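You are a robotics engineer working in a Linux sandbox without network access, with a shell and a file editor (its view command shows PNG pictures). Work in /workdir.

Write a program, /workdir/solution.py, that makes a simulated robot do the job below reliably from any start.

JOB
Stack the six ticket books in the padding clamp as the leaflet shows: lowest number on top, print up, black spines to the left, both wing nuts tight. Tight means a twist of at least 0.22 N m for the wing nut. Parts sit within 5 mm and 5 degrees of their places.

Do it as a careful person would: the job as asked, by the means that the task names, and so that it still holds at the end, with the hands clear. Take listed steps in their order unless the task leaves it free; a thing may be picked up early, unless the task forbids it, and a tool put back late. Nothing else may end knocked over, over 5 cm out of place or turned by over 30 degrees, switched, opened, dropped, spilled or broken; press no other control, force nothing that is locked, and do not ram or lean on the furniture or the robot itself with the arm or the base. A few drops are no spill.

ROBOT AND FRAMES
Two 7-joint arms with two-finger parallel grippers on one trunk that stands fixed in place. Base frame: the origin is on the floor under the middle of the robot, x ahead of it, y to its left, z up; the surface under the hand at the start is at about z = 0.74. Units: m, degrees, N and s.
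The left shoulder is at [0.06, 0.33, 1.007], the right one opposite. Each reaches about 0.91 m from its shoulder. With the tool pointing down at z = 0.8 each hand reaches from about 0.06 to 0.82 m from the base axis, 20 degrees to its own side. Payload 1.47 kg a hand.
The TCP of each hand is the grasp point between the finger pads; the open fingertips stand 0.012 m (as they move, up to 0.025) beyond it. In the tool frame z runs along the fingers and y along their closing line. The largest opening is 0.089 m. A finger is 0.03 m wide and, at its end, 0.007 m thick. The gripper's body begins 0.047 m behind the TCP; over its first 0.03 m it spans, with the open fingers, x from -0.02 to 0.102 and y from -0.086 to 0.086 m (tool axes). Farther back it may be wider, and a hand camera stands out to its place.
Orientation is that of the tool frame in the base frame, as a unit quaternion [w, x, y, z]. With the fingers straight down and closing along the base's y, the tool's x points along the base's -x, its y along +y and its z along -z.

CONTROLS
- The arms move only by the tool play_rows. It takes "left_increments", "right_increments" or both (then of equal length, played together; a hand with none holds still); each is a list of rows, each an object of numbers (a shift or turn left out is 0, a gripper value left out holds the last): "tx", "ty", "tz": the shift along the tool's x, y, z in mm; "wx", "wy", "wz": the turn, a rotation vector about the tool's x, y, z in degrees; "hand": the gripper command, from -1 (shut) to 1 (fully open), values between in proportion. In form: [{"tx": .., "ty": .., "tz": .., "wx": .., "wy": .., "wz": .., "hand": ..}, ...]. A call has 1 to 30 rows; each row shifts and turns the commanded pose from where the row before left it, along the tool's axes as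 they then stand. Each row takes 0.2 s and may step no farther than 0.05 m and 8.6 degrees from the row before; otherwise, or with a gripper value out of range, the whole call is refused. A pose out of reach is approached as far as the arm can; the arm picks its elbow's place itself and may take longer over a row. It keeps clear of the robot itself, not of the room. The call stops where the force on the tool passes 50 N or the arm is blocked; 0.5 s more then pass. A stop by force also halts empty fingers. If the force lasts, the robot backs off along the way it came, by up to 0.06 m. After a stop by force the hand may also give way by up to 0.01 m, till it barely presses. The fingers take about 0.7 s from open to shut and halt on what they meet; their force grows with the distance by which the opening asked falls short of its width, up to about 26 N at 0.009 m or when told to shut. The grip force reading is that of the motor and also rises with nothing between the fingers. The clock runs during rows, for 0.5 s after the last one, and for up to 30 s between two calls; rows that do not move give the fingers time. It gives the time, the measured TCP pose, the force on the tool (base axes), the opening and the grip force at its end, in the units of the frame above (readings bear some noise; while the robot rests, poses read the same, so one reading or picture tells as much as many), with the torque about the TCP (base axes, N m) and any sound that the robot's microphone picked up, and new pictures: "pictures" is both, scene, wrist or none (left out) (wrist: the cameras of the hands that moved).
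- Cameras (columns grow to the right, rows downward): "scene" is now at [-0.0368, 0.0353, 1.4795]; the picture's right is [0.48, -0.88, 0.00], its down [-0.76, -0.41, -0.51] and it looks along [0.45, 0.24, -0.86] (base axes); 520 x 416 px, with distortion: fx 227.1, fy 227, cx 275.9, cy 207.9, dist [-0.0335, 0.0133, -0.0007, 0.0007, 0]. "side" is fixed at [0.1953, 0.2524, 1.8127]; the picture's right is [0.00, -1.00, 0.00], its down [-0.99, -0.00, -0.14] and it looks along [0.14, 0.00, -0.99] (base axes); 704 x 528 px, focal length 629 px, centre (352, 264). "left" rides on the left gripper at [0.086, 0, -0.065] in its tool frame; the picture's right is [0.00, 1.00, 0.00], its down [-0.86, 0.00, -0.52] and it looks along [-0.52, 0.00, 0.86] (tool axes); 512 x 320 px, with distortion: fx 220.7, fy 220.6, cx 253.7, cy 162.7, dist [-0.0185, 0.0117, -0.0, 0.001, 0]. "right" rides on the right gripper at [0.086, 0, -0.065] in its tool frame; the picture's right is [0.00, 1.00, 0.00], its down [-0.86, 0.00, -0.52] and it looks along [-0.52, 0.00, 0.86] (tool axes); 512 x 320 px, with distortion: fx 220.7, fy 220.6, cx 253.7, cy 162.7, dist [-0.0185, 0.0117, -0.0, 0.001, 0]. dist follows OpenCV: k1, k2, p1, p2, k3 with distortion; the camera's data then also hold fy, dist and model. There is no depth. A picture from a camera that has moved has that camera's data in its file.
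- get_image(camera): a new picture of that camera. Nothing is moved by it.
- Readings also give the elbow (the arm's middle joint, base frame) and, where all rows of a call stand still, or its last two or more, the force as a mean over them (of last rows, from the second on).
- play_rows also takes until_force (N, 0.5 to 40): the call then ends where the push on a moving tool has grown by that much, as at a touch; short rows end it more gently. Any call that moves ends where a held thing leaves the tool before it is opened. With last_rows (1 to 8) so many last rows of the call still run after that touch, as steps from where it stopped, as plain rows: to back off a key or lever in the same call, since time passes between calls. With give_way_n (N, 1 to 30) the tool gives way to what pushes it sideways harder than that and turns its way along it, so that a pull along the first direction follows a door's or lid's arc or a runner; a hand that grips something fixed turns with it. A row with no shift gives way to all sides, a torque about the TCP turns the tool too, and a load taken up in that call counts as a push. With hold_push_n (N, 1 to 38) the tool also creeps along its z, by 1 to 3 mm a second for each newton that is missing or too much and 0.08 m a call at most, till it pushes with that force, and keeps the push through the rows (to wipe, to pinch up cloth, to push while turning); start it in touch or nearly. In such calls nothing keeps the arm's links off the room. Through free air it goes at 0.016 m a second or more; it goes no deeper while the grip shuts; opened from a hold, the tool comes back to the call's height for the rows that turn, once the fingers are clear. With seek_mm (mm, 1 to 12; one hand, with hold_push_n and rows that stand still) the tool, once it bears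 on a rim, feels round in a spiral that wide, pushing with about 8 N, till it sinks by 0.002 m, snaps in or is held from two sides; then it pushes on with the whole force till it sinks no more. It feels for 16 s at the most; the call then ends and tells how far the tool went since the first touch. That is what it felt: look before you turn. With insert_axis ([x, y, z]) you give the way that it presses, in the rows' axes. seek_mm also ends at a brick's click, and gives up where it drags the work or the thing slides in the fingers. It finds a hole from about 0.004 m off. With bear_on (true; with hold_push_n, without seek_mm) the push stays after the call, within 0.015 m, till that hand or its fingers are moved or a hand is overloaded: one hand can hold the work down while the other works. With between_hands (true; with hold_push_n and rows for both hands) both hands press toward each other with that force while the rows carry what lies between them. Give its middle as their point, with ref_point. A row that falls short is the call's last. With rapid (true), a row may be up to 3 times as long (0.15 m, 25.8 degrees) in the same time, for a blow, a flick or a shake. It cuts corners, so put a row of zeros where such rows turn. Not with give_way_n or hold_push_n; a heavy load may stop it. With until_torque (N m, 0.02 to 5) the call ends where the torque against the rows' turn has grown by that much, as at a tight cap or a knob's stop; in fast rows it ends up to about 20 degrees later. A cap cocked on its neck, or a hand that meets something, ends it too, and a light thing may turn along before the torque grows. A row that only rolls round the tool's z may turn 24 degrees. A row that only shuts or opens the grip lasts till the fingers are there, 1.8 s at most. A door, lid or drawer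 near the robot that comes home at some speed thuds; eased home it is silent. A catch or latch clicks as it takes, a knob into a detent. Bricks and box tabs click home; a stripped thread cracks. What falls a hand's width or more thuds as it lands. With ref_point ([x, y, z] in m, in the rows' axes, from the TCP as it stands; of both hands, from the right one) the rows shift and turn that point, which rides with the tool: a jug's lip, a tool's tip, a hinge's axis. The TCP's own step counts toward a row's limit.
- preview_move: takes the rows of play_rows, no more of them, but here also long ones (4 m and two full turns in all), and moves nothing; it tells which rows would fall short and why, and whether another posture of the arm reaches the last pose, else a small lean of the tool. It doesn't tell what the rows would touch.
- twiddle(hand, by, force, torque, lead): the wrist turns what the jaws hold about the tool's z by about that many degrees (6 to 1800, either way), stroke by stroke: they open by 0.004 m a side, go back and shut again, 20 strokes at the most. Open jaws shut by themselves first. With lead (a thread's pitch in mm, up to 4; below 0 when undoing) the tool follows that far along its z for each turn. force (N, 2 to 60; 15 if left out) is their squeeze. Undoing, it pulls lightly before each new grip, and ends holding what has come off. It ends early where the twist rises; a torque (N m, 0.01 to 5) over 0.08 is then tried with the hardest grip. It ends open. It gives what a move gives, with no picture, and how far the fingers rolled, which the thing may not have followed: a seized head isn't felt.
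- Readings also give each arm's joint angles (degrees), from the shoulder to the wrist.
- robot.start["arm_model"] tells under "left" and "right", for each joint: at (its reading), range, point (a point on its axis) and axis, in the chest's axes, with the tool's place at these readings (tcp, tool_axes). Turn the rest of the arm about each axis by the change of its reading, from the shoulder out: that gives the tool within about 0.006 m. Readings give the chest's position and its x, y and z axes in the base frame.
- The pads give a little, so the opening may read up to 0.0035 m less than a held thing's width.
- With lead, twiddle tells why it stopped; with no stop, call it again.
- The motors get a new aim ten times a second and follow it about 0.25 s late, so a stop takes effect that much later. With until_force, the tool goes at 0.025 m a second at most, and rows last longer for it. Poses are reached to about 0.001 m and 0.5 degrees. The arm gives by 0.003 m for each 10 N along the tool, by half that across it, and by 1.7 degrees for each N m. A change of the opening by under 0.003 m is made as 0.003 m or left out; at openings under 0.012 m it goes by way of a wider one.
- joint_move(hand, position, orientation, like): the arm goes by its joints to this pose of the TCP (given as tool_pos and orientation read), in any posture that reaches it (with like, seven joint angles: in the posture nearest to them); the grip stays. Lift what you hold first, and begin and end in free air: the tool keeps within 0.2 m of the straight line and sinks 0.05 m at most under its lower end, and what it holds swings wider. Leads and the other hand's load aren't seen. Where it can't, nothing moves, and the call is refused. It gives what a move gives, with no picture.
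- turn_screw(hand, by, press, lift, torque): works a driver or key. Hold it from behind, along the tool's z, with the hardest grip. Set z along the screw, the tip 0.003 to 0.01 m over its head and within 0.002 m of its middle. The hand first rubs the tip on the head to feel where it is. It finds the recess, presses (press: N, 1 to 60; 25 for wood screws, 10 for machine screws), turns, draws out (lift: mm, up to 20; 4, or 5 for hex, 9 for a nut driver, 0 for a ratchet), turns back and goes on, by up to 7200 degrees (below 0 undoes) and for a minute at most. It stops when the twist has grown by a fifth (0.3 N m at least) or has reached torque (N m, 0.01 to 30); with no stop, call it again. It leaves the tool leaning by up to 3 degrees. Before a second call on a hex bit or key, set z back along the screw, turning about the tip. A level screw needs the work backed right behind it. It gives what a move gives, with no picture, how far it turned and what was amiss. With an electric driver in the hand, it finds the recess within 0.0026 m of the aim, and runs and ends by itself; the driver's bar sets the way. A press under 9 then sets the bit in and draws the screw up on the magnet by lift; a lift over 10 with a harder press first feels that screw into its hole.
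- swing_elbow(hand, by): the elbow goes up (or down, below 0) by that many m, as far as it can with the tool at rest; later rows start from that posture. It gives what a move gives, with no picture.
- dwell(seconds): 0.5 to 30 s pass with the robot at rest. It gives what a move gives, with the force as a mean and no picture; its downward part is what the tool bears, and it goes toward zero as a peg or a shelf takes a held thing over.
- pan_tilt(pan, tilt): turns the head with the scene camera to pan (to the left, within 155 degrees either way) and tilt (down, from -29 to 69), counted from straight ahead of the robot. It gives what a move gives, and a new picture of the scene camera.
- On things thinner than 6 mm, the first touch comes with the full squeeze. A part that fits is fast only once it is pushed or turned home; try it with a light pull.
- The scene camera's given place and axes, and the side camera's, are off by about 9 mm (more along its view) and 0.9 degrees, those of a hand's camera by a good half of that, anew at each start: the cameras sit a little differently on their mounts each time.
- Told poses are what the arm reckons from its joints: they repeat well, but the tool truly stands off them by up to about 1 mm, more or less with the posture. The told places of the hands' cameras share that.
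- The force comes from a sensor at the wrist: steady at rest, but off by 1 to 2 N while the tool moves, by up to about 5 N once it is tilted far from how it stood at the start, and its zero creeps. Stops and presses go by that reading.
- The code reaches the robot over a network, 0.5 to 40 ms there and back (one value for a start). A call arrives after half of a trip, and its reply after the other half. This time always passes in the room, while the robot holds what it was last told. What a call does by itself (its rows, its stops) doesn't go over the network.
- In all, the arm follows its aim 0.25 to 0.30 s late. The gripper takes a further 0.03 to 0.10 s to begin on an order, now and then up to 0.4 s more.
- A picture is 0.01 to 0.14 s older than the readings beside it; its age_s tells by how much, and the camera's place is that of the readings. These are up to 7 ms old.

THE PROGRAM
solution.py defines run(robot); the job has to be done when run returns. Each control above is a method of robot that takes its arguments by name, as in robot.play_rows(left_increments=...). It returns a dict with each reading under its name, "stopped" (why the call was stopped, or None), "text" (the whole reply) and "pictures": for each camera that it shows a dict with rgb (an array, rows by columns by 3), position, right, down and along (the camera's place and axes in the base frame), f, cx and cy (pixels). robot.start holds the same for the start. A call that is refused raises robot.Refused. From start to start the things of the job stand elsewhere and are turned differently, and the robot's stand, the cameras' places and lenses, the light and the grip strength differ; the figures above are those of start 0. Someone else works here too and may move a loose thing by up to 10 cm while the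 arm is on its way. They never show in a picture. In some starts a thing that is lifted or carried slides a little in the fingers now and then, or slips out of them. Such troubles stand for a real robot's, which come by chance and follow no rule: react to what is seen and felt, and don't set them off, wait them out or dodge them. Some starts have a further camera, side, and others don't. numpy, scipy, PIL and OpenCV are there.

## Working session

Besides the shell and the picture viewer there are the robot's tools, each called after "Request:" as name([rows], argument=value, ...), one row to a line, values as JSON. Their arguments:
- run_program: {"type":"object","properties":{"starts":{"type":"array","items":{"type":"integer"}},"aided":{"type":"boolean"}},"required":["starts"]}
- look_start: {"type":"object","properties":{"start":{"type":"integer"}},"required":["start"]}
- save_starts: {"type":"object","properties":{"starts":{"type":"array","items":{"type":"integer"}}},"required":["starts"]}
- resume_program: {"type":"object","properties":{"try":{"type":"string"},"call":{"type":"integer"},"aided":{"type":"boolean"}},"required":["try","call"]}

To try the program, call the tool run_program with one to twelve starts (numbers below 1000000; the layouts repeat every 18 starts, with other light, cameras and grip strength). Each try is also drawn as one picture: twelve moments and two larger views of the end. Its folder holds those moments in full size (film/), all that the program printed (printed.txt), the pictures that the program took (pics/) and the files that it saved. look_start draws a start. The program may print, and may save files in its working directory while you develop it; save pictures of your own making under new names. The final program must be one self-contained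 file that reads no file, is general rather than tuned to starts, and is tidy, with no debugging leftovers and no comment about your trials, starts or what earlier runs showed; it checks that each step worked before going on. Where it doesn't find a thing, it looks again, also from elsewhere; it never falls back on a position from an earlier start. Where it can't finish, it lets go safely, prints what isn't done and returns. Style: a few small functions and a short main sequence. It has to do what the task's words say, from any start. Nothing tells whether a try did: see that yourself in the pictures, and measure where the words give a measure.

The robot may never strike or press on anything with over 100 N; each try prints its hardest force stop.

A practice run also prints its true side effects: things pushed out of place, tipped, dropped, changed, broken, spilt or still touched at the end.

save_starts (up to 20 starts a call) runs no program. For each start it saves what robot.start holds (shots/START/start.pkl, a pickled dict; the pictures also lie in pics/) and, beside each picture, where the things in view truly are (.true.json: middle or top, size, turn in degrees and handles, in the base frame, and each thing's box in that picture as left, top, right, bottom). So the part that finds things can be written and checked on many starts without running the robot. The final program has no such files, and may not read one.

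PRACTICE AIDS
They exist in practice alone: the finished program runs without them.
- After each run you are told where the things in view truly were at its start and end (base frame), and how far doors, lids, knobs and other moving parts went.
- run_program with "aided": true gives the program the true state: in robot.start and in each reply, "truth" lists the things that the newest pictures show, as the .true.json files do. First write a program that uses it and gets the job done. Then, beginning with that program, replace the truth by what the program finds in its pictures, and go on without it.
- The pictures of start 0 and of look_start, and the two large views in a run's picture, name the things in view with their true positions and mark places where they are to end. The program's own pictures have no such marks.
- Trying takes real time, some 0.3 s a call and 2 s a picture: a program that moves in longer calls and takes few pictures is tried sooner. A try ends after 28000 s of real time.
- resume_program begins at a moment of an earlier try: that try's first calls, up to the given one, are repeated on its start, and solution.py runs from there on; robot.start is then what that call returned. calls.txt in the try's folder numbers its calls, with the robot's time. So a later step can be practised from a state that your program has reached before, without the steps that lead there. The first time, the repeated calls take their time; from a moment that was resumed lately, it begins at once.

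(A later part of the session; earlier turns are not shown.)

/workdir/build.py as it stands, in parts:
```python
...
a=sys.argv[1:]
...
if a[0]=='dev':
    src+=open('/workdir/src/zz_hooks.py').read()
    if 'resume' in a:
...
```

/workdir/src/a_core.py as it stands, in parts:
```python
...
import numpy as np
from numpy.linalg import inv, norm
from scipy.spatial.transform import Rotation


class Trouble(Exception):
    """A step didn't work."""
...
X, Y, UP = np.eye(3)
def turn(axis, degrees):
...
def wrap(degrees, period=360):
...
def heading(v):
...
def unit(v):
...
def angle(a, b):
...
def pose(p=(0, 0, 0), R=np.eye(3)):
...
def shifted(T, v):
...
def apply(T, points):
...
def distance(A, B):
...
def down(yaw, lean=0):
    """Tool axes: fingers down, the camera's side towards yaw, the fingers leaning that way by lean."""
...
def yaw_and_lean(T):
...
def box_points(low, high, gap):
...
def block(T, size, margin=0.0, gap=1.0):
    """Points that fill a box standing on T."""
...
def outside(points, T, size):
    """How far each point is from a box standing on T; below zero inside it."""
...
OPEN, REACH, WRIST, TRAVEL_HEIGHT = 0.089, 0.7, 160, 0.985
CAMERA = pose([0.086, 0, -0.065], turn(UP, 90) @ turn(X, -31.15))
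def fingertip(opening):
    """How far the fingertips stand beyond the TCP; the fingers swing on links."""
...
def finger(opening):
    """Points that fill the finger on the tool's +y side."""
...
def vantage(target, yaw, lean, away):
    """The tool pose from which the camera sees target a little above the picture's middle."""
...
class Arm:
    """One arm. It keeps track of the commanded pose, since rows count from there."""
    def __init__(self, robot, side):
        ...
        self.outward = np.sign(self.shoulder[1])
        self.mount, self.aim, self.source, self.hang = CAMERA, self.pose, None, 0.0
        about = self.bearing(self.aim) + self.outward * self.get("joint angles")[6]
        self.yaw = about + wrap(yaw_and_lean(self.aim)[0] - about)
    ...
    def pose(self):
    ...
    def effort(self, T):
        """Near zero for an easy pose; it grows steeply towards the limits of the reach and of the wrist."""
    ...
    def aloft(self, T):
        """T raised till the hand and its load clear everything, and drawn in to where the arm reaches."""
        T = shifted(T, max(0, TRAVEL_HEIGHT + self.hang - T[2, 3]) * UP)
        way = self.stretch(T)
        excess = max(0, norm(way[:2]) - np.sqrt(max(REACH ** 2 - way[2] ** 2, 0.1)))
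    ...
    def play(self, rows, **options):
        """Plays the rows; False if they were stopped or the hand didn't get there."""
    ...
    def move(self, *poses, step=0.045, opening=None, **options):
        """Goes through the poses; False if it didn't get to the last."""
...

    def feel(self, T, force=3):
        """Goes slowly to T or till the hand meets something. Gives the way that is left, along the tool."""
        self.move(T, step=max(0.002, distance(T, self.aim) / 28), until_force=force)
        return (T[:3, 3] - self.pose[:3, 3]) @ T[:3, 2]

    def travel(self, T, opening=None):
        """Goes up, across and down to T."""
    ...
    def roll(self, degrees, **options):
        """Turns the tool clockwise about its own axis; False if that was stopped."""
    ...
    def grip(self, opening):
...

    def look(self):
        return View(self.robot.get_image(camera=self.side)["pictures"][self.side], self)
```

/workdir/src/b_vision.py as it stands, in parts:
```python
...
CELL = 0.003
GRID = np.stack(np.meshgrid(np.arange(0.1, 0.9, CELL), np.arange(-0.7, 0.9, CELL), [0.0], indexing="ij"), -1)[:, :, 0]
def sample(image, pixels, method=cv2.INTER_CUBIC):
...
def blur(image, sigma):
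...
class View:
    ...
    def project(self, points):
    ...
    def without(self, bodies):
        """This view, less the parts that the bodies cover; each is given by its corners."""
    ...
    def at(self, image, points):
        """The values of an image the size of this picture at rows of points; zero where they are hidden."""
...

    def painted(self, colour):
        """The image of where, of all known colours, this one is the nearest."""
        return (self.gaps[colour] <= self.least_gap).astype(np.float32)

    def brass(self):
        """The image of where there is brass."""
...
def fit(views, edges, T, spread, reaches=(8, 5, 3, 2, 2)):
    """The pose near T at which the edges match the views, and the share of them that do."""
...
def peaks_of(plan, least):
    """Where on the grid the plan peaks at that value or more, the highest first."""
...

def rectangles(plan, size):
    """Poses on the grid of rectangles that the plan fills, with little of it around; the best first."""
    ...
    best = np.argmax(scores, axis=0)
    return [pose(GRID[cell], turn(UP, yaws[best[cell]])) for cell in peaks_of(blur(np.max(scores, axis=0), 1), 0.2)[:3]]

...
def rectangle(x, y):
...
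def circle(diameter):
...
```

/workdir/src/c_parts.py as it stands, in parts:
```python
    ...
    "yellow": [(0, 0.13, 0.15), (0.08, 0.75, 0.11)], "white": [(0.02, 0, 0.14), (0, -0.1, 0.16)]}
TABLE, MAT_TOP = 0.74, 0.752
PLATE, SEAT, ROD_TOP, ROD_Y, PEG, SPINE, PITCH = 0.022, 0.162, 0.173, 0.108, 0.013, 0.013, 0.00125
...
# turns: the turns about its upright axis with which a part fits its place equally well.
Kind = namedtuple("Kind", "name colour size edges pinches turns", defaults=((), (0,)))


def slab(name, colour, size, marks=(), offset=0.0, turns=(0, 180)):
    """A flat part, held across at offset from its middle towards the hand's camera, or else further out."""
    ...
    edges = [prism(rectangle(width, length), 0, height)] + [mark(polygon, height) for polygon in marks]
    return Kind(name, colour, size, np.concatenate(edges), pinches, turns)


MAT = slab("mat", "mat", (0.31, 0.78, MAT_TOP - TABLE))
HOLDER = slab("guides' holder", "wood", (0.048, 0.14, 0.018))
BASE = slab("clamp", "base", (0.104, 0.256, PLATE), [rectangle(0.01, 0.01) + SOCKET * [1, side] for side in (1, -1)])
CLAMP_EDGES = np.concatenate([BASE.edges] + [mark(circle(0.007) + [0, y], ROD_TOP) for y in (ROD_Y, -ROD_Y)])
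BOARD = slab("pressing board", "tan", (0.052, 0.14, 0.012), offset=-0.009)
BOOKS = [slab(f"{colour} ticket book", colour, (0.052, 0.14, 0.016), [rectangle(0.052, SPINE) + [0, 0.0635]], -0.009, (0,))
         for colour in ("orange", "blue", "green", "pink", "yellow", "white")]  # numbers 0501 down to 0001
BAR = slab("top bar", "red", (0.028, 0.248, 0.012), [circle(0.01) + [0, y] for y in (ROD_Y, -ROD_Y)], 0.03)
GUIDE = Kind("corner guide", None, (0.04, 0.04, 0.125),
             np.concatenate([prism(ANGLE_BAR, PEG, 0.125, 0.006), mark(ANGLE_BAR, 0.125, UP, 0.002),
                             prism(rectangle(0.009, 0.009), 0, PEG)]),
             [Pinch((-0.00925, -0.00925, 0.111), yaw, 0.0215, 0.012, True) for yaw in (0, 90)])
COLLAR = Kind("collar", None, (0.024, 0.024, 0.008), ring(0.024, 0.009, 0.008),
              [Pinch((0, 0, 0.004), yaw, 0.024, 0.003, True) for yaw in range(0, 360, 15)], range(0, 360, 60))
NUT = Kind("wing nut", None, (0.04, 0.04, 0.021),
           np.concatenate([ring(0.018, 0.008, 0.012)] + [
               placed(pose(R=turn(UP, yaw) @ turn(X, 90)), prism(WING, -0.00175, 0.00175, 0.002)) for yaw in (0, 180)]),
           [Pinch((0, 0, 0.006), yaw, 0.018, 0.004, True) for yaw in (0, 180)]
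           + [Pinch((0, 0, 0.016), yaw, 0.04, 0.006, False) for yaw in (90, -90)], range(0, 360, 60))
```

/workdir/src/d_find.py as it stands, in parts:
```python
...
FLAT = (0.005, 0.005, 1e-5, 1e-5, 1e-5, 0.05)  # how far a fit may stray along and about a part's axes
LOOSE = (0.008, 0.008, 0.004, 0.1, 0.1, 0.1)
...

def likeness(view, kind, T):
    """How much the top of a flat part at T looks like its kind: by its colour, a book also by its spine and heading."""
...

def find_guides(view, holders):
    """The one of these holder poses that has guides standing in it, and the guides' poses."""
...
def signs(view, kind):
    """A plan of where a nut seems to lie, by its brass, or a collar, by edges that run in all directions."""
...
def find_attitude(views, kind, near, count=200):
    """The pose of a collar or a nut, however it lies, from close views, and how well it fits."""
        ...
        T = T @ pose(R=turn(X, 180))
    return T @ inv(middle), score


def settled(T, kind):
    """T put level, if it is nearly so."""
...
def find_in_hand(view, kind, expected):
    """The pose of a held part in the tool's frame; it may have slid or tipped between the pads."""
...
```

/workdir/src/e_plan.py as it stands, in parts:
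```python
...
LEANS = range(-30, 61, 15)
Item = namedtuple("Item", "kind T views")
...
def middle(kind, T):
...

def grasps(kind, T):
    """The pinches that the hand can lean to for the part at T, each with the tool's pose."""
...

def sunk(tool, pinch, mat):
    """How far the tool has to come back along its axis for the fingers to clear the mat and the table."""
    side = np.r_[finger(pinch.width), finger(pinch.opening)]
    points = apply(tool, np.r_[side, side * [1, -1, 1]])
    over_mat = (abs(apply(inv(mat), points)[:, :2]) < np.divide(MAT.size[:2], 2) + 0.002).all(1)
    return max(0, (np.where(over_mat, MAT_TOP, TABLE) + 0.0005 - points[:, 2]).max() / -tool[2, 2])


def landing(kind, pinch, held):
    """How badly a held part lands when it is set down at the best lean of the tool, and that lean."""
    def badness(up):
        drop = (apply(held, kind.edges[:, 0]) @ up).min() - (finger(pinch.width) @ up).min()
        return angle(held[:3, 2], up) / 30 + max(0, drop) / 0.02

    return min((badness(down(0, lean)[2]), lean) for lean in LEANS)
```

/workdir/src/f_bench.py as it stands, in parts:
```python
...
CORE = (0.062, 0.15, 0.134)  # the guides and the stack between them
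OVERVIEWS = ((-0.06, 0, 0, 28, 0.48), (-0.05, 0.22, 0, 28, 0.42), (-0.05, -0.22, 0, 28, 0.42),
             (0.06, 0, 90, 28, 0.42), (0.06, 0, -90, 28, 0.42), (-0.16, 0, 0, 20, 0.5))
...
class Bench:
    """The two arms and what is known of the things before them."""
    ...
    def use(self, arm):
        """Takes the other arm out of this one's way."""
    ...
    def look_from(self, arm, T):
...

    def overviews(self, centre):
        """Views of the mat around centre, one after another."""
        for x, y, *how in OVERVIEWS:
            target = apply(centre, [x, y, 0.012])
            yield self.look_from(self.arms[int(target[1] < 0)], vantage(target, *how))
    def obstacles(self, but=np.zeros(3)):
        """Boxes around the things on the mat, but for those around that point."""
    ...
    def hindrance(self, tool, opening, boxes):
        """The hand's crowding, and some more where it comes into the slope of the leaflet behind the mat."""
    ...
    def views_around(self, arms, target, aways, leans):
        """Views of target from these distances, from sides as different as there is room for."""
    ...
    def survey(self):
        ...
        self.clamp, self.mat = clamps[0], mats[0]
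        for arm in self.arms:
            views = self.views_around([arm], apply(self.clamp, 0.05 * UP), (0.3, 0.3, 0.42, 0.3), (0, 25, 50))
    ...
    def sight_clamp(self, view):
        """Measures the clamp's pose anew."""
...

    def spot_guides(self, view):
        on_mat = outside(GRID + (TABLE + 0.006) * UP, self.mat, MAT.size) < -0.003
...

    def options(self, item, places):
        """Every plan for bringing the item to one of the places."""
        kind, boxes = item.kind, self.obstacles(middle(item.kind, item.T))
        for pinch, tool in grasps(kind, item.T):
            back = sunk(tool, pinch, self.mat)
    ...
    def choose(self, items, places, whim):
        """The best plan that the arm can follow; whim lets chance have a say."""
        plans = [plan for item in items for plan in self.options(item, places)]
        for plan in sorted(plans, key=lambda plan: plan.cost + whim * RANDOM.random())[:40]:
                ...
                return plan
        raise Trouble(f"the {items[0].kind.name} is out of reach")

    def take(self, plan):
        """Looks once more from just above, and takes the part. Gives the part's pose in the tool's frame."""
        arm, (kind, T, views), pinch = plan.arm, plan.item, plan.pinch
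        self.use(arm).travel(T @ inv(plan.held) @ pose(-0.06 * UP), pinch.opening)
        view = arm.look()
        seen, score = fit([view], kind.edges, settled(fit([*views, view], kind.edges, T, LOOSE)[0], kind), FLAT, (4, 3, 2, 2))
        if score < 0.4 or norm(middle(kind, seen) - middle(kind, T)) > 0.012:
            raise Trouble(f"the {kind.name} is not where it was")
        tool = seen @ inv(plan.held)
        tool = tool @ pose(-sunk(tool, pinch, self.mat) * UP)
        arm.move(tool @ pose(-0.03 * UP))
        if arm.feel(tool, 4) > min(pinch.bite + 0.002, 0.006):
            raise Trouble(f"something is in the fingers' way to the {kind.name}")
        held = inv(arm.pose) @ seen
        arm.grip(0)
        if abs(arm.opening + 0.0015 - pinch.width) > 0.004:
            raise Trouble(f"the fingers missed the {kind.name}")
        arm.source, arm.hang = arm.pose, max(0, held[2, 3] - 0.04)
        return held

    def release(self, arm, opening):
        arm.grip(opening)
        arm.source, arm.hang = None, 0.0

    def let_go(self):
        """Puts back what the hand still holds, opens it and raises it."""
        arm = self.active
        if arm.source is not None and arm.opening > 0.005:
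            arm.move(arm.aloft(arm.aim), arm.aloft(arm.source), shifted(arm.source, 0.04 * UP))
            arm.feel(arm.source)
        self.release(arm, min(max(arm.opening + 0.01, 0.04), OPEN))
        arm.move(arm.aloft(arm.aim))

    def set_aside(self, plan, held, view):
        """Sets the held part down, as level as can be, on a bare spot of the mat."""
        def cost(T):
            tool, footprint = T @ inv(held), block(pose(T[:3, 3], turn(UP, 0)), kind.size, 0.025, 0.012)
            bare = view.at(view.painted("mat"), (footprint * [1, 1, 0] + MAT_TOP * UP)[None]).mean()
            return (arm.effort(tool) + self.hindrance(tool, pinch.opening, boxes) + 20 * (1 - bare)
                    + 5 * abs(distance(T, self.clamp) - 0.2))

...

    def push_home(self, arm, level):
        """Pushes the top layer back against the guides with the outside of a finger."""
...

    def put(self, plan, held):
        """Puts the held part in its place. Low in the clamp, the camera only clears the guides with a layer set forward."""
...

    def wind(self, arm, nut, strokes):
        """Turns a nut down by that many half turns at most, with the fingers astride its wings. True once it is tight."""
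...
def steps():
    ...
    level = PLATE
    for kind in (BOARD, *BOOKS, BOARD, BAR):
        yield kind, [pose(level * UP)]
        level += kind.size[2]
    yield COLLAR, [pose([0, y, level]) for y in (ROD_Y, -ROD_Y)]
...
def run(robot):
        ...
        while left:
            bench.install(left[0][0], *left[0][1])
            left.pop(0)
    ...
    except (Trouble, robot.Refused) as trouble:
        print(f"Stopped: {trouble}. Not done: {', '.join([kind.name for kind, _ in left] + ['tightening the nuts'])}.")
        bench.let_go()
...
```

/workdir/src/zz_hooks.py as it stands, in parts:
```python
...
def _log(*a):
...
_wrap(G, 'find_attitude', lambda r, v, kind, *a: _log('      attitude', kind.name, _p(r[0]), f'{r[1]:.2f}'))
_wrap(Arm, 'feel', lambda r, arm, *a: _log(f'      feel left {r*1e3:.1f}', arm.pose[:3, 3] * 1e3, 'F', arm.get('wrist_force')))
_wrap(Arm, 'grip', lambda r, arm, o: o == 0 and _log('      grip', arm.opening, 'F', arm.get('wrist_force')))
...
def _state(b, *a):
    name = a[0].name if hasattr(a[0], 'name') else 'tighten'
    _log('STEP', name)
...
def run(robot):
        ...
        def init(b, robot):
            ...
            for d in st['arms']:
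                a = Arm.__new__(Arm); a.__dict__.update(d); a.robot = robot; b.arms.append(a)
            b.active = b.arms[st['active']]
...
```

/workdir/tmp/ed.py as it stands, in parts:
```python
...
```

View /workdir/tmp/a.png

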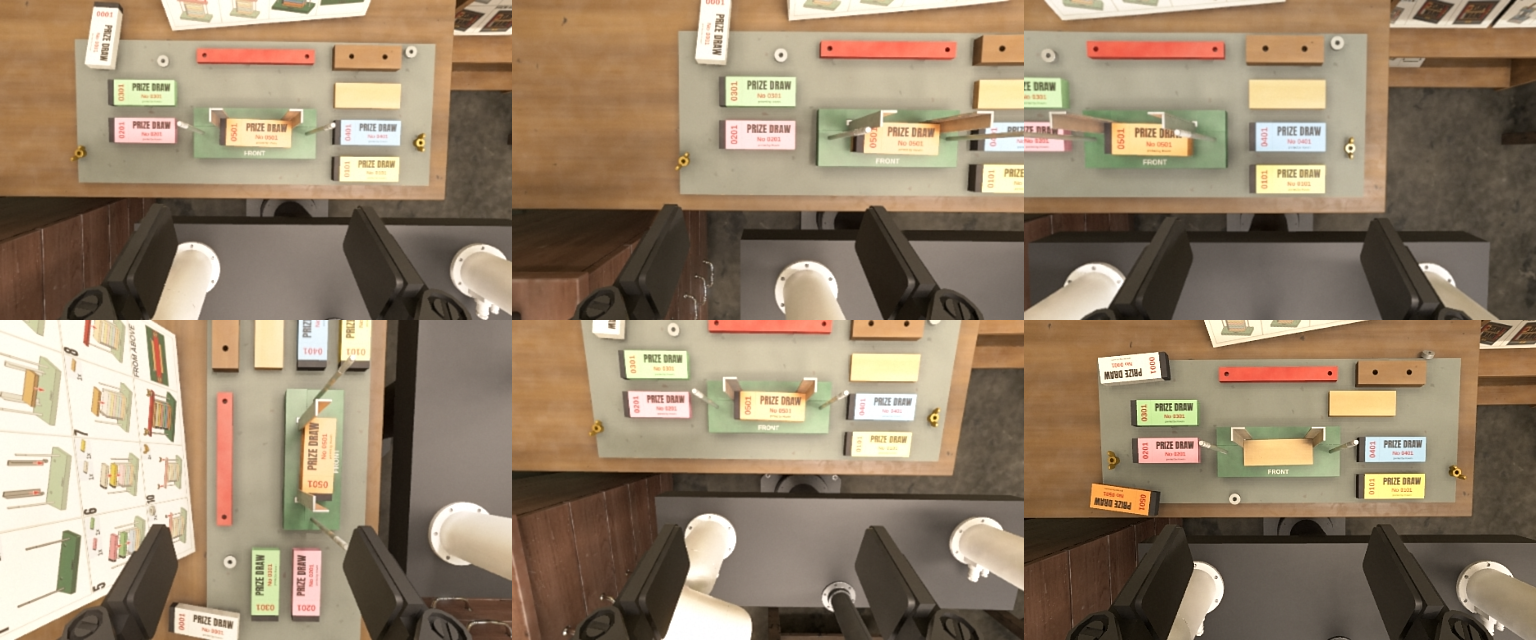

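```bash
cd /workdir && cp -r src tmp/src_v1 && cat > tmp/e1.py <<'E'
from ed import *
sub('a_core.py','from numpy.linalg import inv, norm\n','from numpy.linalg import inv, norm\nfrom PIL import Image, ImageDraw, ImageFont\n')
sub('a_core.py','''        self.mount, self.aim, self.source, self.hang = CAMERA, self.pose, None, 0.0
''','''        self.mount, self.aim = CAMERA, self.pose
        self.held, self.source = None, None  # a held part's pose in the tool's frame, and where it was taken from
''')
sub('a_core.py','''        T = shifted(T, max(0, TRAVEL_HEIGHT + self.hang - T[2, 3]) * UP)
''','''        hang = 0 if self.held is None else max(0, norm(self.held[:3, 3]) - 0.045)
        T = shifted(T, max(0, TRAVEL_HEIGHT + hang - T[2, 3]) * UP)
''')
sub('a_core.py','''    def feel(self, T, force=3):
        """Goes slowly to T or till the hand meets something. Gives the way that is left, along the tool."""
        self.move(T, step=max(0.002, distance(T, self.aim) / 28), until_force=force)
        return (T[:3, 3] - self.pose[:3, 3]) @ T[:3, 2]
''','''    def feel(self, T, force=3, step=0.002):
        """Goes slowly to T or till the hand meets something. Gives the way that is left."""
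        way = unit(T[:3, 3] - self.aim[:3, 3])
        self.move(T, step=max(step, distance(T, self.aim) / 28), until_force=force)
        return (T[:3, 3] - self.pose[:3, 3]) @ way

    def seek(self, reach):
        """Presses the held part down lightly and feels round till it sinks in."""
        self.play([{}] * 3, hold_push_n=4, seek_mm=reach, insert_axis=(-self.aim[2, :3]).tolist())
''')
sub('a_core.py','''    def look(self):''','''    def release(self, opening):
        self.grip(opening)
        self.held = None

    def look(self):''')
sub('b_vision.py','''    def painted(self, colour):
        """The image of where, of all known colours, this one is the nearest."""
        return (self.gaps[colour] <= self.least_gap).astype(np.float32)
''','''    def painted(self, colours):
        """The image of where, of all known colours, one of these is the nearest."""
        return (np.min([self.gaps[colour] for colour in colours], axis=0) <= self.least_gap).astype(np.float32)
''')
sub('b_vision.py','def rectangles(plan, size):','def rectangles(plan, size, count):')
sub('b_vision.py','1), 0.2)[:3]]','1), 0.2)[:count]]')
sub('c_parts.py','''Kind = namedtuple("Kind", "name colour size edges pinches turns", defaults=((), (0,)))''','''Kind = namedtuple("Kind", "name colours size edges pinches turns", defaults=((), (0,)))''')
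sub('c_parts.py','def slab(name, colour, size,','def slab(name, colours, size,')
sub('c_parts.py','Kind(name, colour, size,','Kind(name, colours, size,')
sub('c_parts.py','"mat", "mat",','"mat", ["mat"],'); sub('c_parts.py','"wood", (0.048','["wood"], (0.048'); sub('c_parts.py','"clamp", "base",','"clamp", ["base"],')
sub('c_parts.py','"top bar", "red",','"top bar", ["red"],')
cut('c_parts.py','BOARD = slab(','BAR = slab','''BOARD = slab("pressing board", PAPERS, (0.052, 0.14, 0.012), offset=-0.009)
BOOK = slab("ticket book", PAPERS, (0.052, 0.14, 0.016), [rectangle(0.052, SPINE) + [0, 0.0635]], -0.009, (0,))
''')
sub('c_parts.py','TABLE, MAT_TOP =','''NUMBERS = {"0001": "white", "0101": "yellow", "0201": "pink", "0301": "green", "0401": "blue", "0501": "orange"}
PAPERS = ["tan", *NUMBERS.values()]
TABLE, MAT_TOP =''')
sub('c_parts.py','yaw, 0.024, 0.003, True)','yaw, 0.024, 0.005, True)')
sub('c_parts.py','yaw, 0.04, 0.006, False)','yaw, 0.04, 0.012, False)')
cut('d_find.py','def likeness(','def find_guides(','''def face(kind, T):
    """A row of points all over the top of a flat part at T."""
    width, length, height = kind.size
    return apply(T, box_points([-0.42 * width, -0.48 * length, height], [0.42 * width, 0.48 * length, height], length / 45))[None]


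def likeness(view, kind, T):
    """How much the top of a flat part at T looks like its kind: by its colour, and by its print or the lack of it."""
    top = face(kind, T)
    top = top[view.at(np.float32(1), top) > 0.99][None]
    if top.shape[1] < 150:
        return 0
    share, brightness = view.at(view.painted(kind.colours), top).mean(), view.at(view.colours[..., 2], top)[0]
    if kind is not BOOK:
        return share ** 2 * np.exp(-(kind is BOARD) * (brightness.std() / 0.04) ** 2)
    x, y, _ = apply(inv(T), top[0]).T
    ink = (y > kind.size[1] / 2 - SPINE) + 0.6 * ((abs(x - 0.011) < 0.0075) & (abs(y + 0.023) < 0.04))
    return 1.6 * np.sqrt(share) * max(0, unit(ink.mean() - ink) @ unit(brightness - brightness.mean())) ** 2


def outlines(view, kind, height, region=True):
    """Rough poses at that height, within a region of the grid, of patches with a flat part's colour and size."""
    plan = view.at(view.painted(kind.colours), GRID + (height + kind.size[2]) * UP) * region
    return [shifted(T, height * UP) for T in rectangles(plan, kind.size, 2 + len(kind.colours))]


def find_slabs(view, kind, height, region=True, least=0.3):
    """The poses of the flat parts of a kind that lie at that height, the best match first."""
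    found = []
    for rough in outlines(view, kind, height, region):
        fits = [fit([view], kind.edges, rough @ pose(R=turn(UP, yaw)) @ pose([x, y, 0]), FLAT, (6, 4, 3, 2, 2))
                for yaw in ((0, 180) if kind is BOOK else (0,))
                for x, y in ((0, 0), (0, 0.007), (0, 0.013), (0.005, 0), (-0.005, 0))]
        found.append(max(((score * likeness(view, kind, T), T) for T, score in fits), key=lambda pair: pair[0]))
    return [T for score, T in sorted(found, key=lambda pair: -pair[0]) if score > least]


def read_number(view, T):
    """The number on the stub of the book at T, or None if it can't be read."""
    def match(number):
        sheet = Image.new("L", (240, 90))
        ImageDraw.Draw(sheet).text((5, 5), number, 255, ImageFont.load_default(60), stroke_width=2)
        lettering = blur(np.pad(np.float32(sheet.crop(sheet.getbbox()).resize((70, 23))), 2), 1)
        return cv2.matchTemplate(ink, lettering, cv2.TM_CCOEFF_NORMED).max()

    stub = np.stack(np.meshgrid(np.arange(-0.024, 0.024, 0.0005), np.arange(0.052, 0.032, -0.0005), BOOK.size[2]), -1)
    ink = -sample(view.image[..., 1], view.project(apply(T, stub[:, :, 0])))
    number = max(NUMBERS, key=match)
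    return number if match(number) > 0.5 else None


''')
sub('d_find.py','''    return T @ inv(middle), score


def settled''','''    T = T @ inv(middle)
    brassy = np.mean([view.at(view.brass(), apply(T, kind.edges[None, :, 0])) for view in views]) > 0.3
    return T, score * (brassy == (kind is NUT)) * (apply(T, kind.edges[:, 0])[:, 2].min() > TABLE - 0.004)


def settled''')
cut('e_plan.py','def grasps(','def landing(','''def sunk(tool, pinch, mat):
    """The tool drawn back along its axis till the fingers clear the mat and the table."""
    side = np.r_[finger(pinch.width), finger(pinch.opening)]
    points = apply(tool, np.r_[side, side * [1, -1, 1]])
    over_mat = (abs(apply(inv(mat), points)[:, :2]) < np.divide(MAT.size[:2], 2) + 0.002).all(1)
    return tool @ pose(max(0, (np.where(over_mat, MAT_TOP, TABLE) + 0.0003 - points[:, 2]).max()) / tool[2, 2] * UP)


def grasps(kind, T, mat):
    """The pinches that the hand can lean to for the part at T, with the tool's pose and how far the pads overlap."""
    for pinch in kind.pinches:
        square = T @ pose(pinch.centre, down(pinch.yaw))
        frames = [square]
        if kind in (COLLAR, NUT) and abs(square[2, 1]) < 0.5:
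            frames += [pose(square[:3, 3], down(heading(square[:3, 1]) + 90, lean)) @ pose(slide * X)
                       for lean in LEANS[:5] for slide in (0, 0.007, -0.007, 0.011, -0.011)]
        for frame in frames:
            if frame[2, 2] < -0.85 and abs(frame[2, 1]) < 0.42:
                tool = sunk(frame @ pose((pinch.bite - fingertip(pinch.width)) * UP), pinch, mat)
                x, _, z = apply(inv(tool) @ square, np.outer([0.5, -0.5], pinch.width * Y)).T
                final = pinch.final and angle(frame[:3, 2], square[:3, 2]) < 3
                yield pinch._replace(final=final), tool, min(fingertip(pinch.width) - z.max(), 0.015 - abs(x).max())


''')
sub('e_plan.py','def sunk(','def clear_of_mat('); sub('e_plan.py','tool = sunk(','tool = clear_of_mat(')
E
cd tmp && python e1.py && cd .. && cat > tmp/e2.py <<'E'
from ed import *
f='f_bench.py'
sub(f,'''    def overviews(self, centre):
        """Views of the mat around centre, one after another."""
        for x, y, *how in OVERVIEWS:
''','''    def overviews(self, centre, first=0):
        """Views of the mat around centre, one after another."""
        for x, y, *how in np.roll(OVERVIEWS, -first, axis=0):
''')
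cut(f,'    def spot_guides(','    def options(','''    def near_mat(self, margin):
        """The region of the grid up to that far beyond the mat's edges."""
        return outside(GRID, self.mat @ pose(-UP), np.add(MAT.size, 2 * UP)) < margin

    def spot_guides(self, view):
        holders = find_slabs(view, HOLDER, MAT_TOP, self.near_mat(-0.003), 0.1)
        if not holders:
            return []
        view, = self.views_around(self.arms, apply(holders[0], 0.07 * UP), [0.3], [28])
        self.holder, guides = find_guides(view, [fit([view], HOLDER.edges, T, FLAT)[0] for T in holders])
        return [Item(GUIDE, T, [view]) for T in guides]

    def spot_slabs(self, view, kind, level, number):
        """The flat parts of a kind on the mat, else on the stack. Books are read from near, the likeliest by colour first."""
        on_stack = outside(GRID + (MAT_TOP + 0.05) * UP, self.clamp, np.add(CORE, 0.06)) < 0
        stacked = [Item(kind, T, [view]) for T in find_slabs(view, kind, level, on_stack)]
        items = [item for item in self.items if item.kind is kind]
        if kind is not BOOK:
            return items or stacked
        for item in sorted(items + stacked, key=lambda item: -view.at(view.painted([NUMBERS[number]]), face(kind, item.T)).mean()):
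            views = [view] + self.views_around(self.arms, apply(item.T, [0, 0.02, 0.016]), [0.2], [15])
            T = fit(views, kind.edges, item.T, LOOSE)[0]
            if read_number(views[1], T) == number:
                return [Item(kind, settled(T, kind), views)]
        return []

    def spot_small(self, view, kind):
        """The first of what seem to be collars or nuts that proves to be one from near."""
        view = view.without(block(*box, 0.004) for box in self.obstacles())
        weight = self.near_mat(0.025) + 0.5 * self.near_mat(0.12)
        spots = {other.name: [GRID[cell] + MAT_TOP * UP for cell in peaks_of(signs(view, other) * weight, 0.15)]
                 for other in (COLLAR, NUT)}
        self.items += [Item(NUT, pose(spot), []) for spot in spots[NUT.name][:2]]
        for spot in spots[kind.name][:5]:
            views = self.views_around(self.arms, spot + 0.004 * UP, (0.26, 0.19, 0.16), [0])
            T, score = find_attitude(views, kind, spot + 0.002 * UP)
            if score > 0.47:
                return [Item(kind, settled(T, kind), views)]
        return []

    def find(self, kind, level, number, first):
        """The loose parts of a kind, and the overview in which they showed."""
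        for view in self.overviews(self.mat, first):
            self.sight_clamp(view)
            self.mat = fit([view], MAT.edges, self.mat, FLAT)[0]
            around = view.without([block(self.clamp, CORE)])
            self.items = [Item(other, T, [view]) for other in (BOARD, BOOK, BAR) if kind not in (COLLAR, NUT)
                          for T in find_slabs(around, other, MAT_TOP, self.near_mat(0.12))]
            items = (self.spot_guides(view) if kind is GUIDE else self.spot_small(view, kind) if kind in (COLLAR, NUT)
                     else self.spot_slabs(view, kind, level, number))
            if items:
                return items, view
        raise Trouble("it is not to be seen")

''')
cut(f,'        for pinch, tool in grasps(','            for arm in self.arms:','''        for pinch, tool, overlap in grasps(kind, item.T, self.mat):
            held = inv(tool) @ item.T
            cost = self.hindrance(tool, pinch.opening, boxes) + 10 * np.exp(min(-overlap / 0.0007, 12))
''')
sub(f,'''for plan in self.options(item, places)]''','''for plan in self.options(item, places) if plan.cost < 300]''')
sub(f,'''raise Trouble(f"the {items[0].kind.name} is out of reach")''','''raise Trouble("the hand can't get at it")''')
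cut(f,'    def take(','    def push_home(','''    def take(self, plan):
        """Looks once more from just above, and takes the part."""
        arm, (kind, T, views), pinch = plan.arm, plan.item, plan.pinch
        self.use(arm).travel(T @ inv(plan.held) @ pose(-0.06 * UP), pinch.opening)
        view = arm.look()
        seen, score = fit([view], kind.edges, settled(fit([*views, view], kind.edges, T, LOOSE)[0], kind), FLAT, (4, 3, 2, 2))
        if score < 0.4 or norm(middle(kind, seen) - middle(kind, T)) > 0.012:
            raise Trouble("it is not where it was")
        tool = clear_of_mat(seen @ inv(plan.held), pinch, self.mat)
        arm.move(tool @ pose(-0.03 * UP))
        if arm.feel(tool, 4) > 0.005:
            raise Trouble("something is in the fingers' way")
        held = inv(arm.pose) @ seen
        arm.grip(0)
        if abs(arm.opening + 0.0015 - pinch.width) > 0.004:
            raise Trouble("the fingers missed it")
        arm.held, arm.source = held, seen

    def let_go(self):
        """Puts back what the hand still holds, opens it and raises it."""
        arm = self.active
        if arm.held is not None and arm.opening > 0.002:
            tool = arm.source @ inv(arm.held)
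            arm.move(arm.aloft(arm.aim), arm.aloft(tool), shifted(tool, 0.03 * UP))
            arm.feel(tool)
        arm.release(min(max(arm.opening + 0.01, 0.04), OPEN))
        arm.move(arm.aloft(arm.aim))

    def set_aside(self, plan, view):
        """Sets the held part down, as level as can be, on a bare spot of the mat."""
        def cost(T):
            tool, footprint = T @ inv(held), block(pose(T[:3, 3]), kind.size, 0.025, 0.012)
            bare = view.at(view.painted(["mat"]), (footprint * [1, 1, 0] + MAT_TOP * UP)[None]).mean()
            return (arm.effort(tool) + self.hindrance(tool, pinch.opening, boxes) + 20 * (1 - bare)
                    + 5 * abs(distance(T, self.clamp) - 0.2))

        arm, kind, pinch, held = plan.arm, plan.item.kind, plan.pinch, plan.arm.held
        boxes, lean = self.obstacles(middle(kind, plan.item.T)), landing(kind, pinch, held)[1]
        turned = [pose(R=down(yaw, lean) @ held[:3, :3]) for yaw in ((90, -90, 0) if kind in (COLLAR, NUT) else (90, -90))]
        spots = apply(self.mat, box_points([-0.11, -0.33, MAT.size[2]], [0.11, 0.33, MAT.size[2]], 0.03)[::2])
        lowest = (np.r_[apply(held, kind.edges[:, 0]), finger(pinch.width)] - held[:3, 3]) @ down(0, lean)[2]
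        tool = min((shifted(T, spot - lowest.min() * UP) for T in turned for spot in spots), key=cost) @ inv(held)
        arm.travel(shifted(tool, 0.02 * UP))
        arm.feel(shifted(tool, -0.001 * UP), 2.5)
        arm.release(pinch.opening)
        arm.move(arm.aim @ pose(-0.04 * UP))

    def insert(self, plan, goal):
        """Looks how the part sits in the hand and lowers it to goal; where it catches at the top, feels round."""
        arm, kind = plan.arm, plan.item.kind
        depth = MAT_TOP + (PLATE if kind is GUIDE else CORE[2] if kind in (BOARD, BOOK) else ROD_TOP) - goal[2, 3]
        for _ in range(6):
            arm.travel(arm.aloft(goal @ inv(arm.held)))
            held, score = find_in_hand(arm.look(), kind, arm.held)
            arm.held = held if score > 0.3 else arm.held
            slid = depth > 0.04 and norm((arm.held - plan.held)[:2, 3]) > 0.0025
            if slid or arm.opening < plan.pinch.width / 2 or angle(arm.held[:3, 2], -UP) > (25 if kind is GUIDE else 8):
                raise Trouble("it has slid in the fingers")
            tool = shifted(goal, -0.002 * UP) @ inv(arm.held)
            arm.move(shifted(tool, (depth + 0.008) * UP))
            if arm.feel(tool, 2, 0.001) > max(0.005, depth - 0.002):
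                arm.seek(4)
            left = arm.pose[2, 3] - tool[2, 3]
            if left < 0.005:
                if kind is GUIDE:
                    arm.move(shifted(tool, left * UP))
                return
        raise Trouble("it doesn't go in")

''')
cut(f,'    def put(','    def wind(','''    def put(self, plan):
        """Puts the held part in its place. Low in the clamp, the camera only clears the guides with a layer set forward."""
        arm, goal, layer = plan.arm, self.clamp @ plan.goal, plan.item.kind in (BOARD, BOOK)
        low = layer and goal[2, 3] < 0.81
        self.insert(plan, shifted(goal, -(0.01 if low else 0.002 * layer) * self.clamp[:3, 0]))
        arm.release(plan.pinch.opening)
        if low:
            self.push_home(arm, goal[2, 3])

    def check(self, plan):
        """Looks whether the part sits in its place."""
        arm, kind, goal = plan.arm, plan.item.kind, self.clamp @ plan.goal
        for yaw in (yaw_and_lean(arm.aim)[0], 0):
            view = self.look_from(arm, arm.aloft(vantage(middle(kind, goal), yaw, 0, 0.2)))
            T, score = fit([view], kind.edges, goal, FLAT)
            if score > 0.45 and distance(T, goal) < 0.004 and (kind is NUT or angle(T[:3, 0], goal[:3, 0]) < 4):
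                return
        raise Trouble("it doesn't sit in its place")

    def install(self, kind, places, number=None):
        """Brings a part of this kind to each of the places, given in the clamp's frame."""
        failures = 0
        for _ in range(16 * len(places)):
            try:
                items, view = self.find(kind, MAT_TOP + places[0][2, 3], number, failures // 2)
                plan = self.choose(items, places, 0.3 * failures)
                if plan.goal is None:
                    self.take(plan)
                    self.set_aside(plan, view)
                    continue
                yaw = yaw_and_lean(self.clamp @ plan.goal @ inv(plan.held))[0]
                if not self.sight_clamp(self.look_from(plan.arm, vantage(apply(self.clamp, 0.07 * UP), yaw, 0, 0.29))):
                    raise Trouble("the clamp is not where it was")
                self.take(plan)
                self.put(plan)
                self.check(plan)
                places, failures = [place for place in places if distance(place, plan.goal) > 0.01], 0
                if not places:
                    return
            except Trouble as trouble:
                print(f"Trouble with the {kind.name}: {trouble}.")
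                failures += 1
                self.let_go()
                if failures > 7:
                    break
        raise Trouble(f"the {kind.name} could not be put in its place")

''')
cut(f,'    for kind in (BOARD, *BOOKS, BOARD, BAR):','        level +=','''    for kind, number in [(BOARD, None), *((BOOK, number) for number in sorted(NUMBERS, reverse=True)), (BOARD, None), (BAR, None)]:
        yield kind, [pose(level * UP)], number
''')
sub(f,'bench.install(left[0][0], *left[0][1])','bench.install(*left[0])')
sub(f,"[kind.name for kind, _ in left]","[step[0].name for step in left]")
sub('zz_hooks.py',"name = a[0].name if hasattr(a[0], 'name') else 'tighten'","name = a[0].name + ' ' + (len(a) > 2 and a[2] or '') if hasattr(a[0], 'name') else 'tighten'")
sub('zz_hooks.py',"_wrap(Arm, 'feel',","_wrap(G, 'read_number', lambda r, v, T: _log('      read', r, _p(T)))\n_wrap(Arm, 'feel',")
sub('zz_hooks.py',"a = Arm.__new__(Arm); a.__dict__.update(d)","a = Arm.__new__(Arm); a.held = None; a.__dict__.update(d)")
E
cd tmp && python e2.py && cd .. && python build.py dev && cat > tmp/t28.py <<'E'
from cal import *
import dev, multiprocessing as mp
def job(a):
    s,n=a; cv2.setNumThreads(1)
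    if n is None: v=loadv(f'00[78]_start{s}')[0][0]; gone=0
    else: r=Run(f'023_start{s}'); v=r[n]; gone=sum(st['S']['views']<n for st in r.S)-3+(s==6 and n>40)
    A=alltruth(s); b=truepose([t for t in A if 'base' in t['name']][0]); v=v.without([block(b,CORE)]); o=[]
    B=Bench.__new__(Bench); B.mat=pose([b[0,3]+.045,b[1,3],TABLE]); t0=time.time()
    for kind in [BOARD,BOOK,BAR]:
        c=[t for t in A if kind.name in t['name'] and not(gone>0 and 'orange' in t['name'])]; F=find_slabs(v,kind,MAT_TOP,B.near_mat(.12),least=.12)
        sc=[fit([v],kind.edges,T,FLAT,(2,))[1]*likeness(v,kind,T) for T in F]
        near=[min(c,key=lambda t:norm((middle(kind,T)-t['centre'])[:2])) for T in F]
        ok=[norm((middle(kind,T)-t['centre'])[:2])<.008 and (kind is not BOOK or abs(wrap(heading(T[:3,0])-t['yaw']-90))<10) for T,t in zip(F,near)]
        o.append(' '.join(f"{x*100:.0f}{'' if k else 'x'}" for x,k in zip(sc,ok)))
    return f'{s} {n}: '+' | '.join(o)+f' {time.time()-t0:.0f}s'
J=[(s,None) for s in range(18)]+[(6,n) for n in (36,42,43,44,45,46,47)]
for s in (0,1,2,4,8,9,10,11,17):
    r=Run(f'023_start{s}'); J.append((s,min(n for n in r.D if n>r.S[2]['S']['views'])))
print('\n'.join(mp.Pool(2).map(job,J)))
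E
python tmp/t28.py
```

```text
1131 lines
0 None: 89 86 | 105 98 88 84 78 58x 45x | 88 1s
1 None: 87 79 | 104 87 86 85 77 76 36x 33x | 93 1s
2 None: 94 93 | 98 91 87 84 73 47x 45x | 89 1s
3 None: 88 80 | 103 89 88 85 81 80 49x 44x | 94 1s
4 None: 73 71 | 110 102 95 89 77 41x 35x | 91 1s
5 None: 85 79 | 112 107 91 85 82 47x 42x | 94 1s
6 None: 96 95 | 104 94 87 67 54x 48x 14x | 87 1s
7 None: 91 89 | 104 97 89 88 86 83 56x 55x | 83 1s
8 None: 89 88 | 105 98 93 93 87 62x 46x | 79 1s
9 None: 87 81 | 105 97 90 85 84 80 42x 42x | 95 1s
10 None: 80 71 | 105 89 86 85 72 71 46x 41x | 93 1s
11 None: 71 68 | 115 111 104 96 95 81 37x 32x | 93 1s
12 None: 82 77 16x | 99 102 88 85 83 71 50x 45x | 91 1s
13 None: 89 79 17x | 97 92 87 86 86 86 46x 36x | 94 1s
14 None: 84 71 | 117 98 82 82 80 78 41x 29x | 90 1s
15 None: 82 82 | 98 90 86 82 74 64 45x 37x | 89 1s
16 None: 91 88 | 107 101 92 91 86 60x 47x | 76 1s
17 None: 87 84 12x | 99 98 95 90 77 43 40x 34x | 93 1s
6 36: 81 20x 17x | 105 95 88 59 35x | 93 1s
6 42: 81 22x 17x | 106 97 55 22x | 92 1s
6 43: 84 | 106 58 54x 38x | 89 1s
6 44: 76 21x | 112 107 41x | 92 1s
6 45: 94 | 92 43x | 78 1s
6 46: 96 18x | 87 75 62 52x | 66 1s
6 47: 51 19x | 102 91 64 26x | 93 1s
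0 35: 73 | 109 99 97 96 90 87 40x | 90 1s
1 29: 71 | 117 94 88 88 81 80 37x | 94 1s
2 31: 67x | 116 106 106 100 83 79 45x | 95 1s
4 29: 73 | 118 106 96 87 81 58 37x | 93 1s
8 30: 74 | 116 108 96 90 84 80 39x | 94 1s
9 28: 73 20x 13x | 115 111 100 94 91 82 33x | 95 1s
10 28: 75 25x 18x | 99 93 88 82 79 55 47x | 92 1s
11 29: 72 14x | 112 108 98 90 89 81 34x | 93 1s
17 31: 75 12x | 108 91 85 79 70 50 36x | 92 1s
```

```bash
cd /workdir && cat > tmp/t29.py <<'E'
from cal import *
ims=[]
for s in (0,1,4,6):
    v=loadv(f'00[78]_start{s}')[0][0]; A=alltruth(s); b=truepose([t for t in A if 'base' in t['name']][0]); v=v.without([block(b,CORE)])
    B=Bench.__new__(Bench); B.mat=pose([b[0,3]+.045,b[1,3],TABLE]); reg=B.near_mat(.12)
    plan=v.at(v.painted(PAPERS),GRID+.768*UP)*reg; im=(sample(v.image,v.project(GRID+.768*UP)).clip(0,255)*(.35+.65*plan[...,None])).astype(np.uint8)[...,::-1].copy()
    im=cv2.resize(im,None,fx=2,fy=2)
    for k,T in enumerate(rectangles(plan,BOOK.size,14)):
        p=apply(T,np.c_[rectangle(.052,.14),np.zeros(4)]); q=((p[:,:2]-[.1,-.7])/CELL*2)[:,::-1].astype(np.int32); cv2.polylines(im,[q],True,(255,0,255) if k<9 else (255,255,0))
    ims.append(im[::-1,::-1][110:490,50:850])
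cv2.imwrite('tmp/a.png',np.vstack([np.hstack(ims[:2]),np.hstack(ims[2:])]))
E
python tmp/t29.py
```

```text
(no output)
```

View /workdir/tmp/a.png

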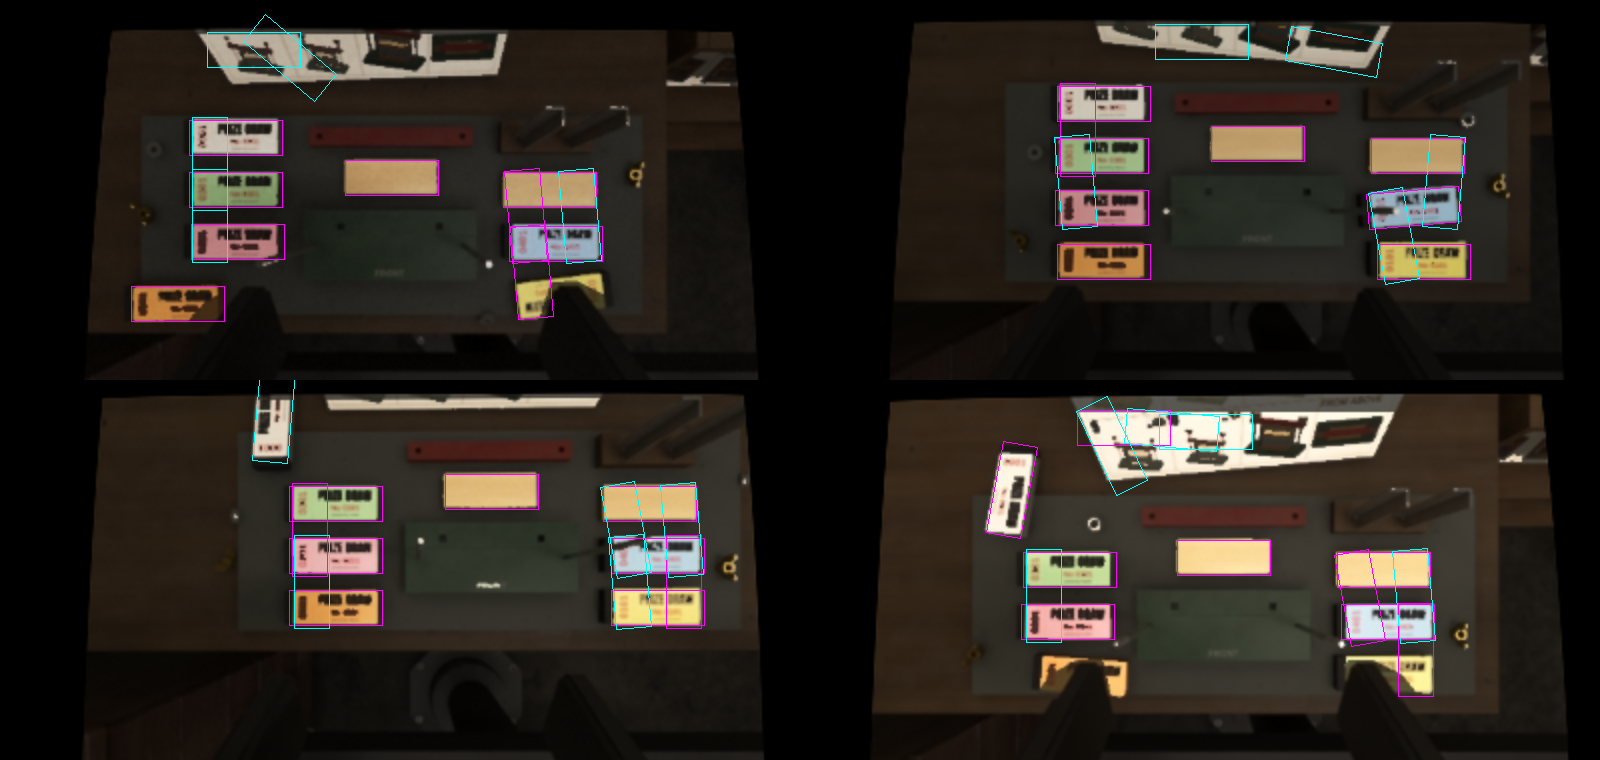

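```bash
cd /workdir && python - <<'E'
import sys; sys.path.insert(0,'tmp')
from ed import *
sub('d_find.py','2 + len(kind.colours)','2 + 2 * len(kind.colours)')
sub('f_bench.py','MAT_TOP, self.near_mat(0.12))]','MAT_TOP, self.near_mat(0.15))]')
E
cat > tmp/t30.py <<'E'
from cal import *
from dev import _p
import multiprocessing as mp
def job(s):
    cv2.setNumThreads(1); r=Run(f'023_start{s}'); A=alltruth(s); out=[]
    if len(r.S)<11: return ''
    B=Bench.__new__(Bench); B.__dict__.update(r.S[10]['bench']); B.items=[]
    n0=r.S[10]['S']['views']; n1=r.S[11]['S']['views'] if len(r.S)>11 else 999
    n=n0+1; v=r[n].without(block(*box,.004) for box in B.obstacles()); w=B.near_mat(.025)+.5*B.near_mat(.12)
    for kind,name in((COLLAR,'steel collar'),(NUT,'wing nut')):
        pl=signs(v,kind)*w; C=[t['centre'] for t in A if t['name']==name]
        out.append(' '.join(f"{pl[c]:.2f}{'' if min(norm((GRID[c]-t)[:2]) for t in C)<.02 else 'x'}" for c in peaks_of(pl,.15)[:8]))
    o=f'{s}: '+' | '.join(out)+'\n     '
    ns=[n for n in r.D if n>n0 and 'spot_small' in r.D[n]['tag']]
    for i in range(0,len(ns)-2,3):
        V=[r[n] for n in ns[i:i+3]]; kind=COLLAR if ns[i]<=n1 else NUT
        near=apply(V[2].tool@CAMERA,[0,-.016,.16])-(.002*UP if kind is COLLAR else .0085*UP)
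        T,sc=find_attitude(V,kind,near); o+=f" {kind.name[0]}{ns[i]}:{sc:.2f}/t{angle(T[:3,2],UP):.0f}"
    return o
print('\n'.join(mp.Pool(2).map(job,(0,1,2,4,8,9,10,11,17))))
E
time python tmp/t30.py
```

```text
0: 0.89 0.70x 0.65x 0.61x 0.57x 0.56x 0.55x 0.54x | 0.88 0.33 0.15x
      c91:0.87/t0 c97:0.88/t1 c105:0.83/t43 c110:0.88/t1 w118:0.78/t0 w126:0.75/t0
1: 1.16 0.57 0.47x 0.45x 0.42x 0.25x 0.24x 0.23x | 1.00 0.92
      c80:0.89/t1 c88:0.00/t77 c91:0.45/t68 c94:0.00/t79 c99:0.00/t76 c102:0.86/t1 w110:0.75/t1 w118:0.75/t1
2: 1.26 0.65 0.63x 0.57x 0.51x 0.45x 0.40x 0.40x | 1.01 0.97
      c78:0.91/t1 c86:0.42/t78 c89:0.71/t70 c94:0.43/t80 c97:0.90/t38 c102:0.89/t1 w110:0.75/t0 w118:0.73/t0
4: 0.92 0.81 0.51x 0.48x 0.40x 0.36x 0.34x 0.30x | 1.09 1.02
      c88:0.78/t49 c92:0.79/t49 c97:0.88/t0 c105:0.79/t49 c110:0.83/t0 w118:0.56/t89 w123:0.69/t2 w131:0.57/t89 w136:0.55/t93 w141:0.65/t128 w146:0.67/t129
8: 1.21 1.17 0.50x 0.49x 0.42x 0.41x 0.38x 0.33x | 1.01 0.96
      c71:0.90/t1 c79:0.86/t2 w87:0.74/t0 w95:0.77/t1
9: 1.28 0.93 0.63x 0.62x 0.54x 0.49x 0.42x 0.31x | 1.06 1.05
      c69:0.83/t0 c77:0.85/t50 w85:0.76/t1 w93:0.71/t1
10: 0.88 0.51x 0.46 0.40x 0.40x 0.38x 0.37x 0.35x | 1.10 0.65
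      c69:0.00/t61 c72:0.64/t45 c80:0.00/t69 c83:0.40/t90 c86:0.00/t77 c91:0.00/t77 c96:0.34/t90 c99:0.00/t76 c102:0.00/t70 c105:0.37/t90 c109:0.00/t61 c112:0.41/t64 c115:0.00/t81 c120:0.00/t90 c123:0.40/t81 c126:0.00/t69 c129:0.00/t69 c133:0.39/t59 c136:0.36/t59 c139:0.00/t87 c142:0.00/t81
11: 1.22 0.80 0.46x 0.40x 0.38x 0.38x 0.31x 0.31x | 1.07 0.98
      c77:0.89/t1 c85:0.00/t69 c88:0.31/t57 c91:0.00/t90 c96:0.58/t72 c101:0.86/t0 w109:0.63/t90 w114:0.70/t1 w122:0.64/t125 w128:0.76/t1
17: 1.25 1.18 0.46x 0.42x 0.35x 0.30x 0.28x 0.25x | 1.11 0.95
      c80:0.87/t1 c88:0.84/t0 w96:0.57/t94 w101:0.53/t100 w105:0.54/t92 w110:0.56/t101
real	2m5.674s
user	3m19.629s
sys	0m0.298s
```

```bash
cd /workdir && cat > tmp/t31.py <<'E'
from cal import *
ims=[]
for s in (0,2,10,9):
    r=Run(f'023_start{s}'); A=alltruth(s); B=Bench.__new__(Bench); B.__dict__.update(r.S[10]['bench']); B.items=[]
    n=r.S[10]['S']['views']+1; v=r[n].without(block(*box,.004) for box in B.obstacles()); w=B.near_mat(.025)+.5*B.near_mat(.12)
    im=cv2.resize((v.image*(.6+.4*v.free[...,None])).clip(0,255).astype(np.uint8)[:240,:,::-1],None,fx=1.5,fy=1.5); pl=signs(v,COLLAR)*w
    for k,c in enumerate(peaks_of(pl,.15)[:8]):
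        p=tuple((v.project(GRID[c]+.752*UP)*1.5).astype(int).tolist()); cv2.circle(im,p,13,(255,0,255)); cv2.putText(im,str(k),(p[0]+12,p[1]),0,.45,(255,0,255))
    for t in A:
        if 'collar' in t['name']: cv2.circle(im,tuple((v.project(np.array(t['centre']))*1.5).astype(int).tolist()),17,(255,255,0))
    ims.append(im)
r=Run('023_start2'); row=[draw(r[n],[],2,((.615,.244,.745),96)) for n in (89,90,91)]
r=Run('023_start11'); row+=[draw(r[n],[],2,((.440,.642,.752),96)) for n in (96,97,98)]
r=Run('023_start10'); row+=[draw(r[n],[],2,((.598,.588,.751),96)) for n in (73,74)]
cv2.imwrite('tmp/a.png',np.vstack([np.hstack(ims[:2]),np.hstack(ims[2:]),np.hstack(row)]))
E
python tmp/t31.py
```

```text
(no output)
```

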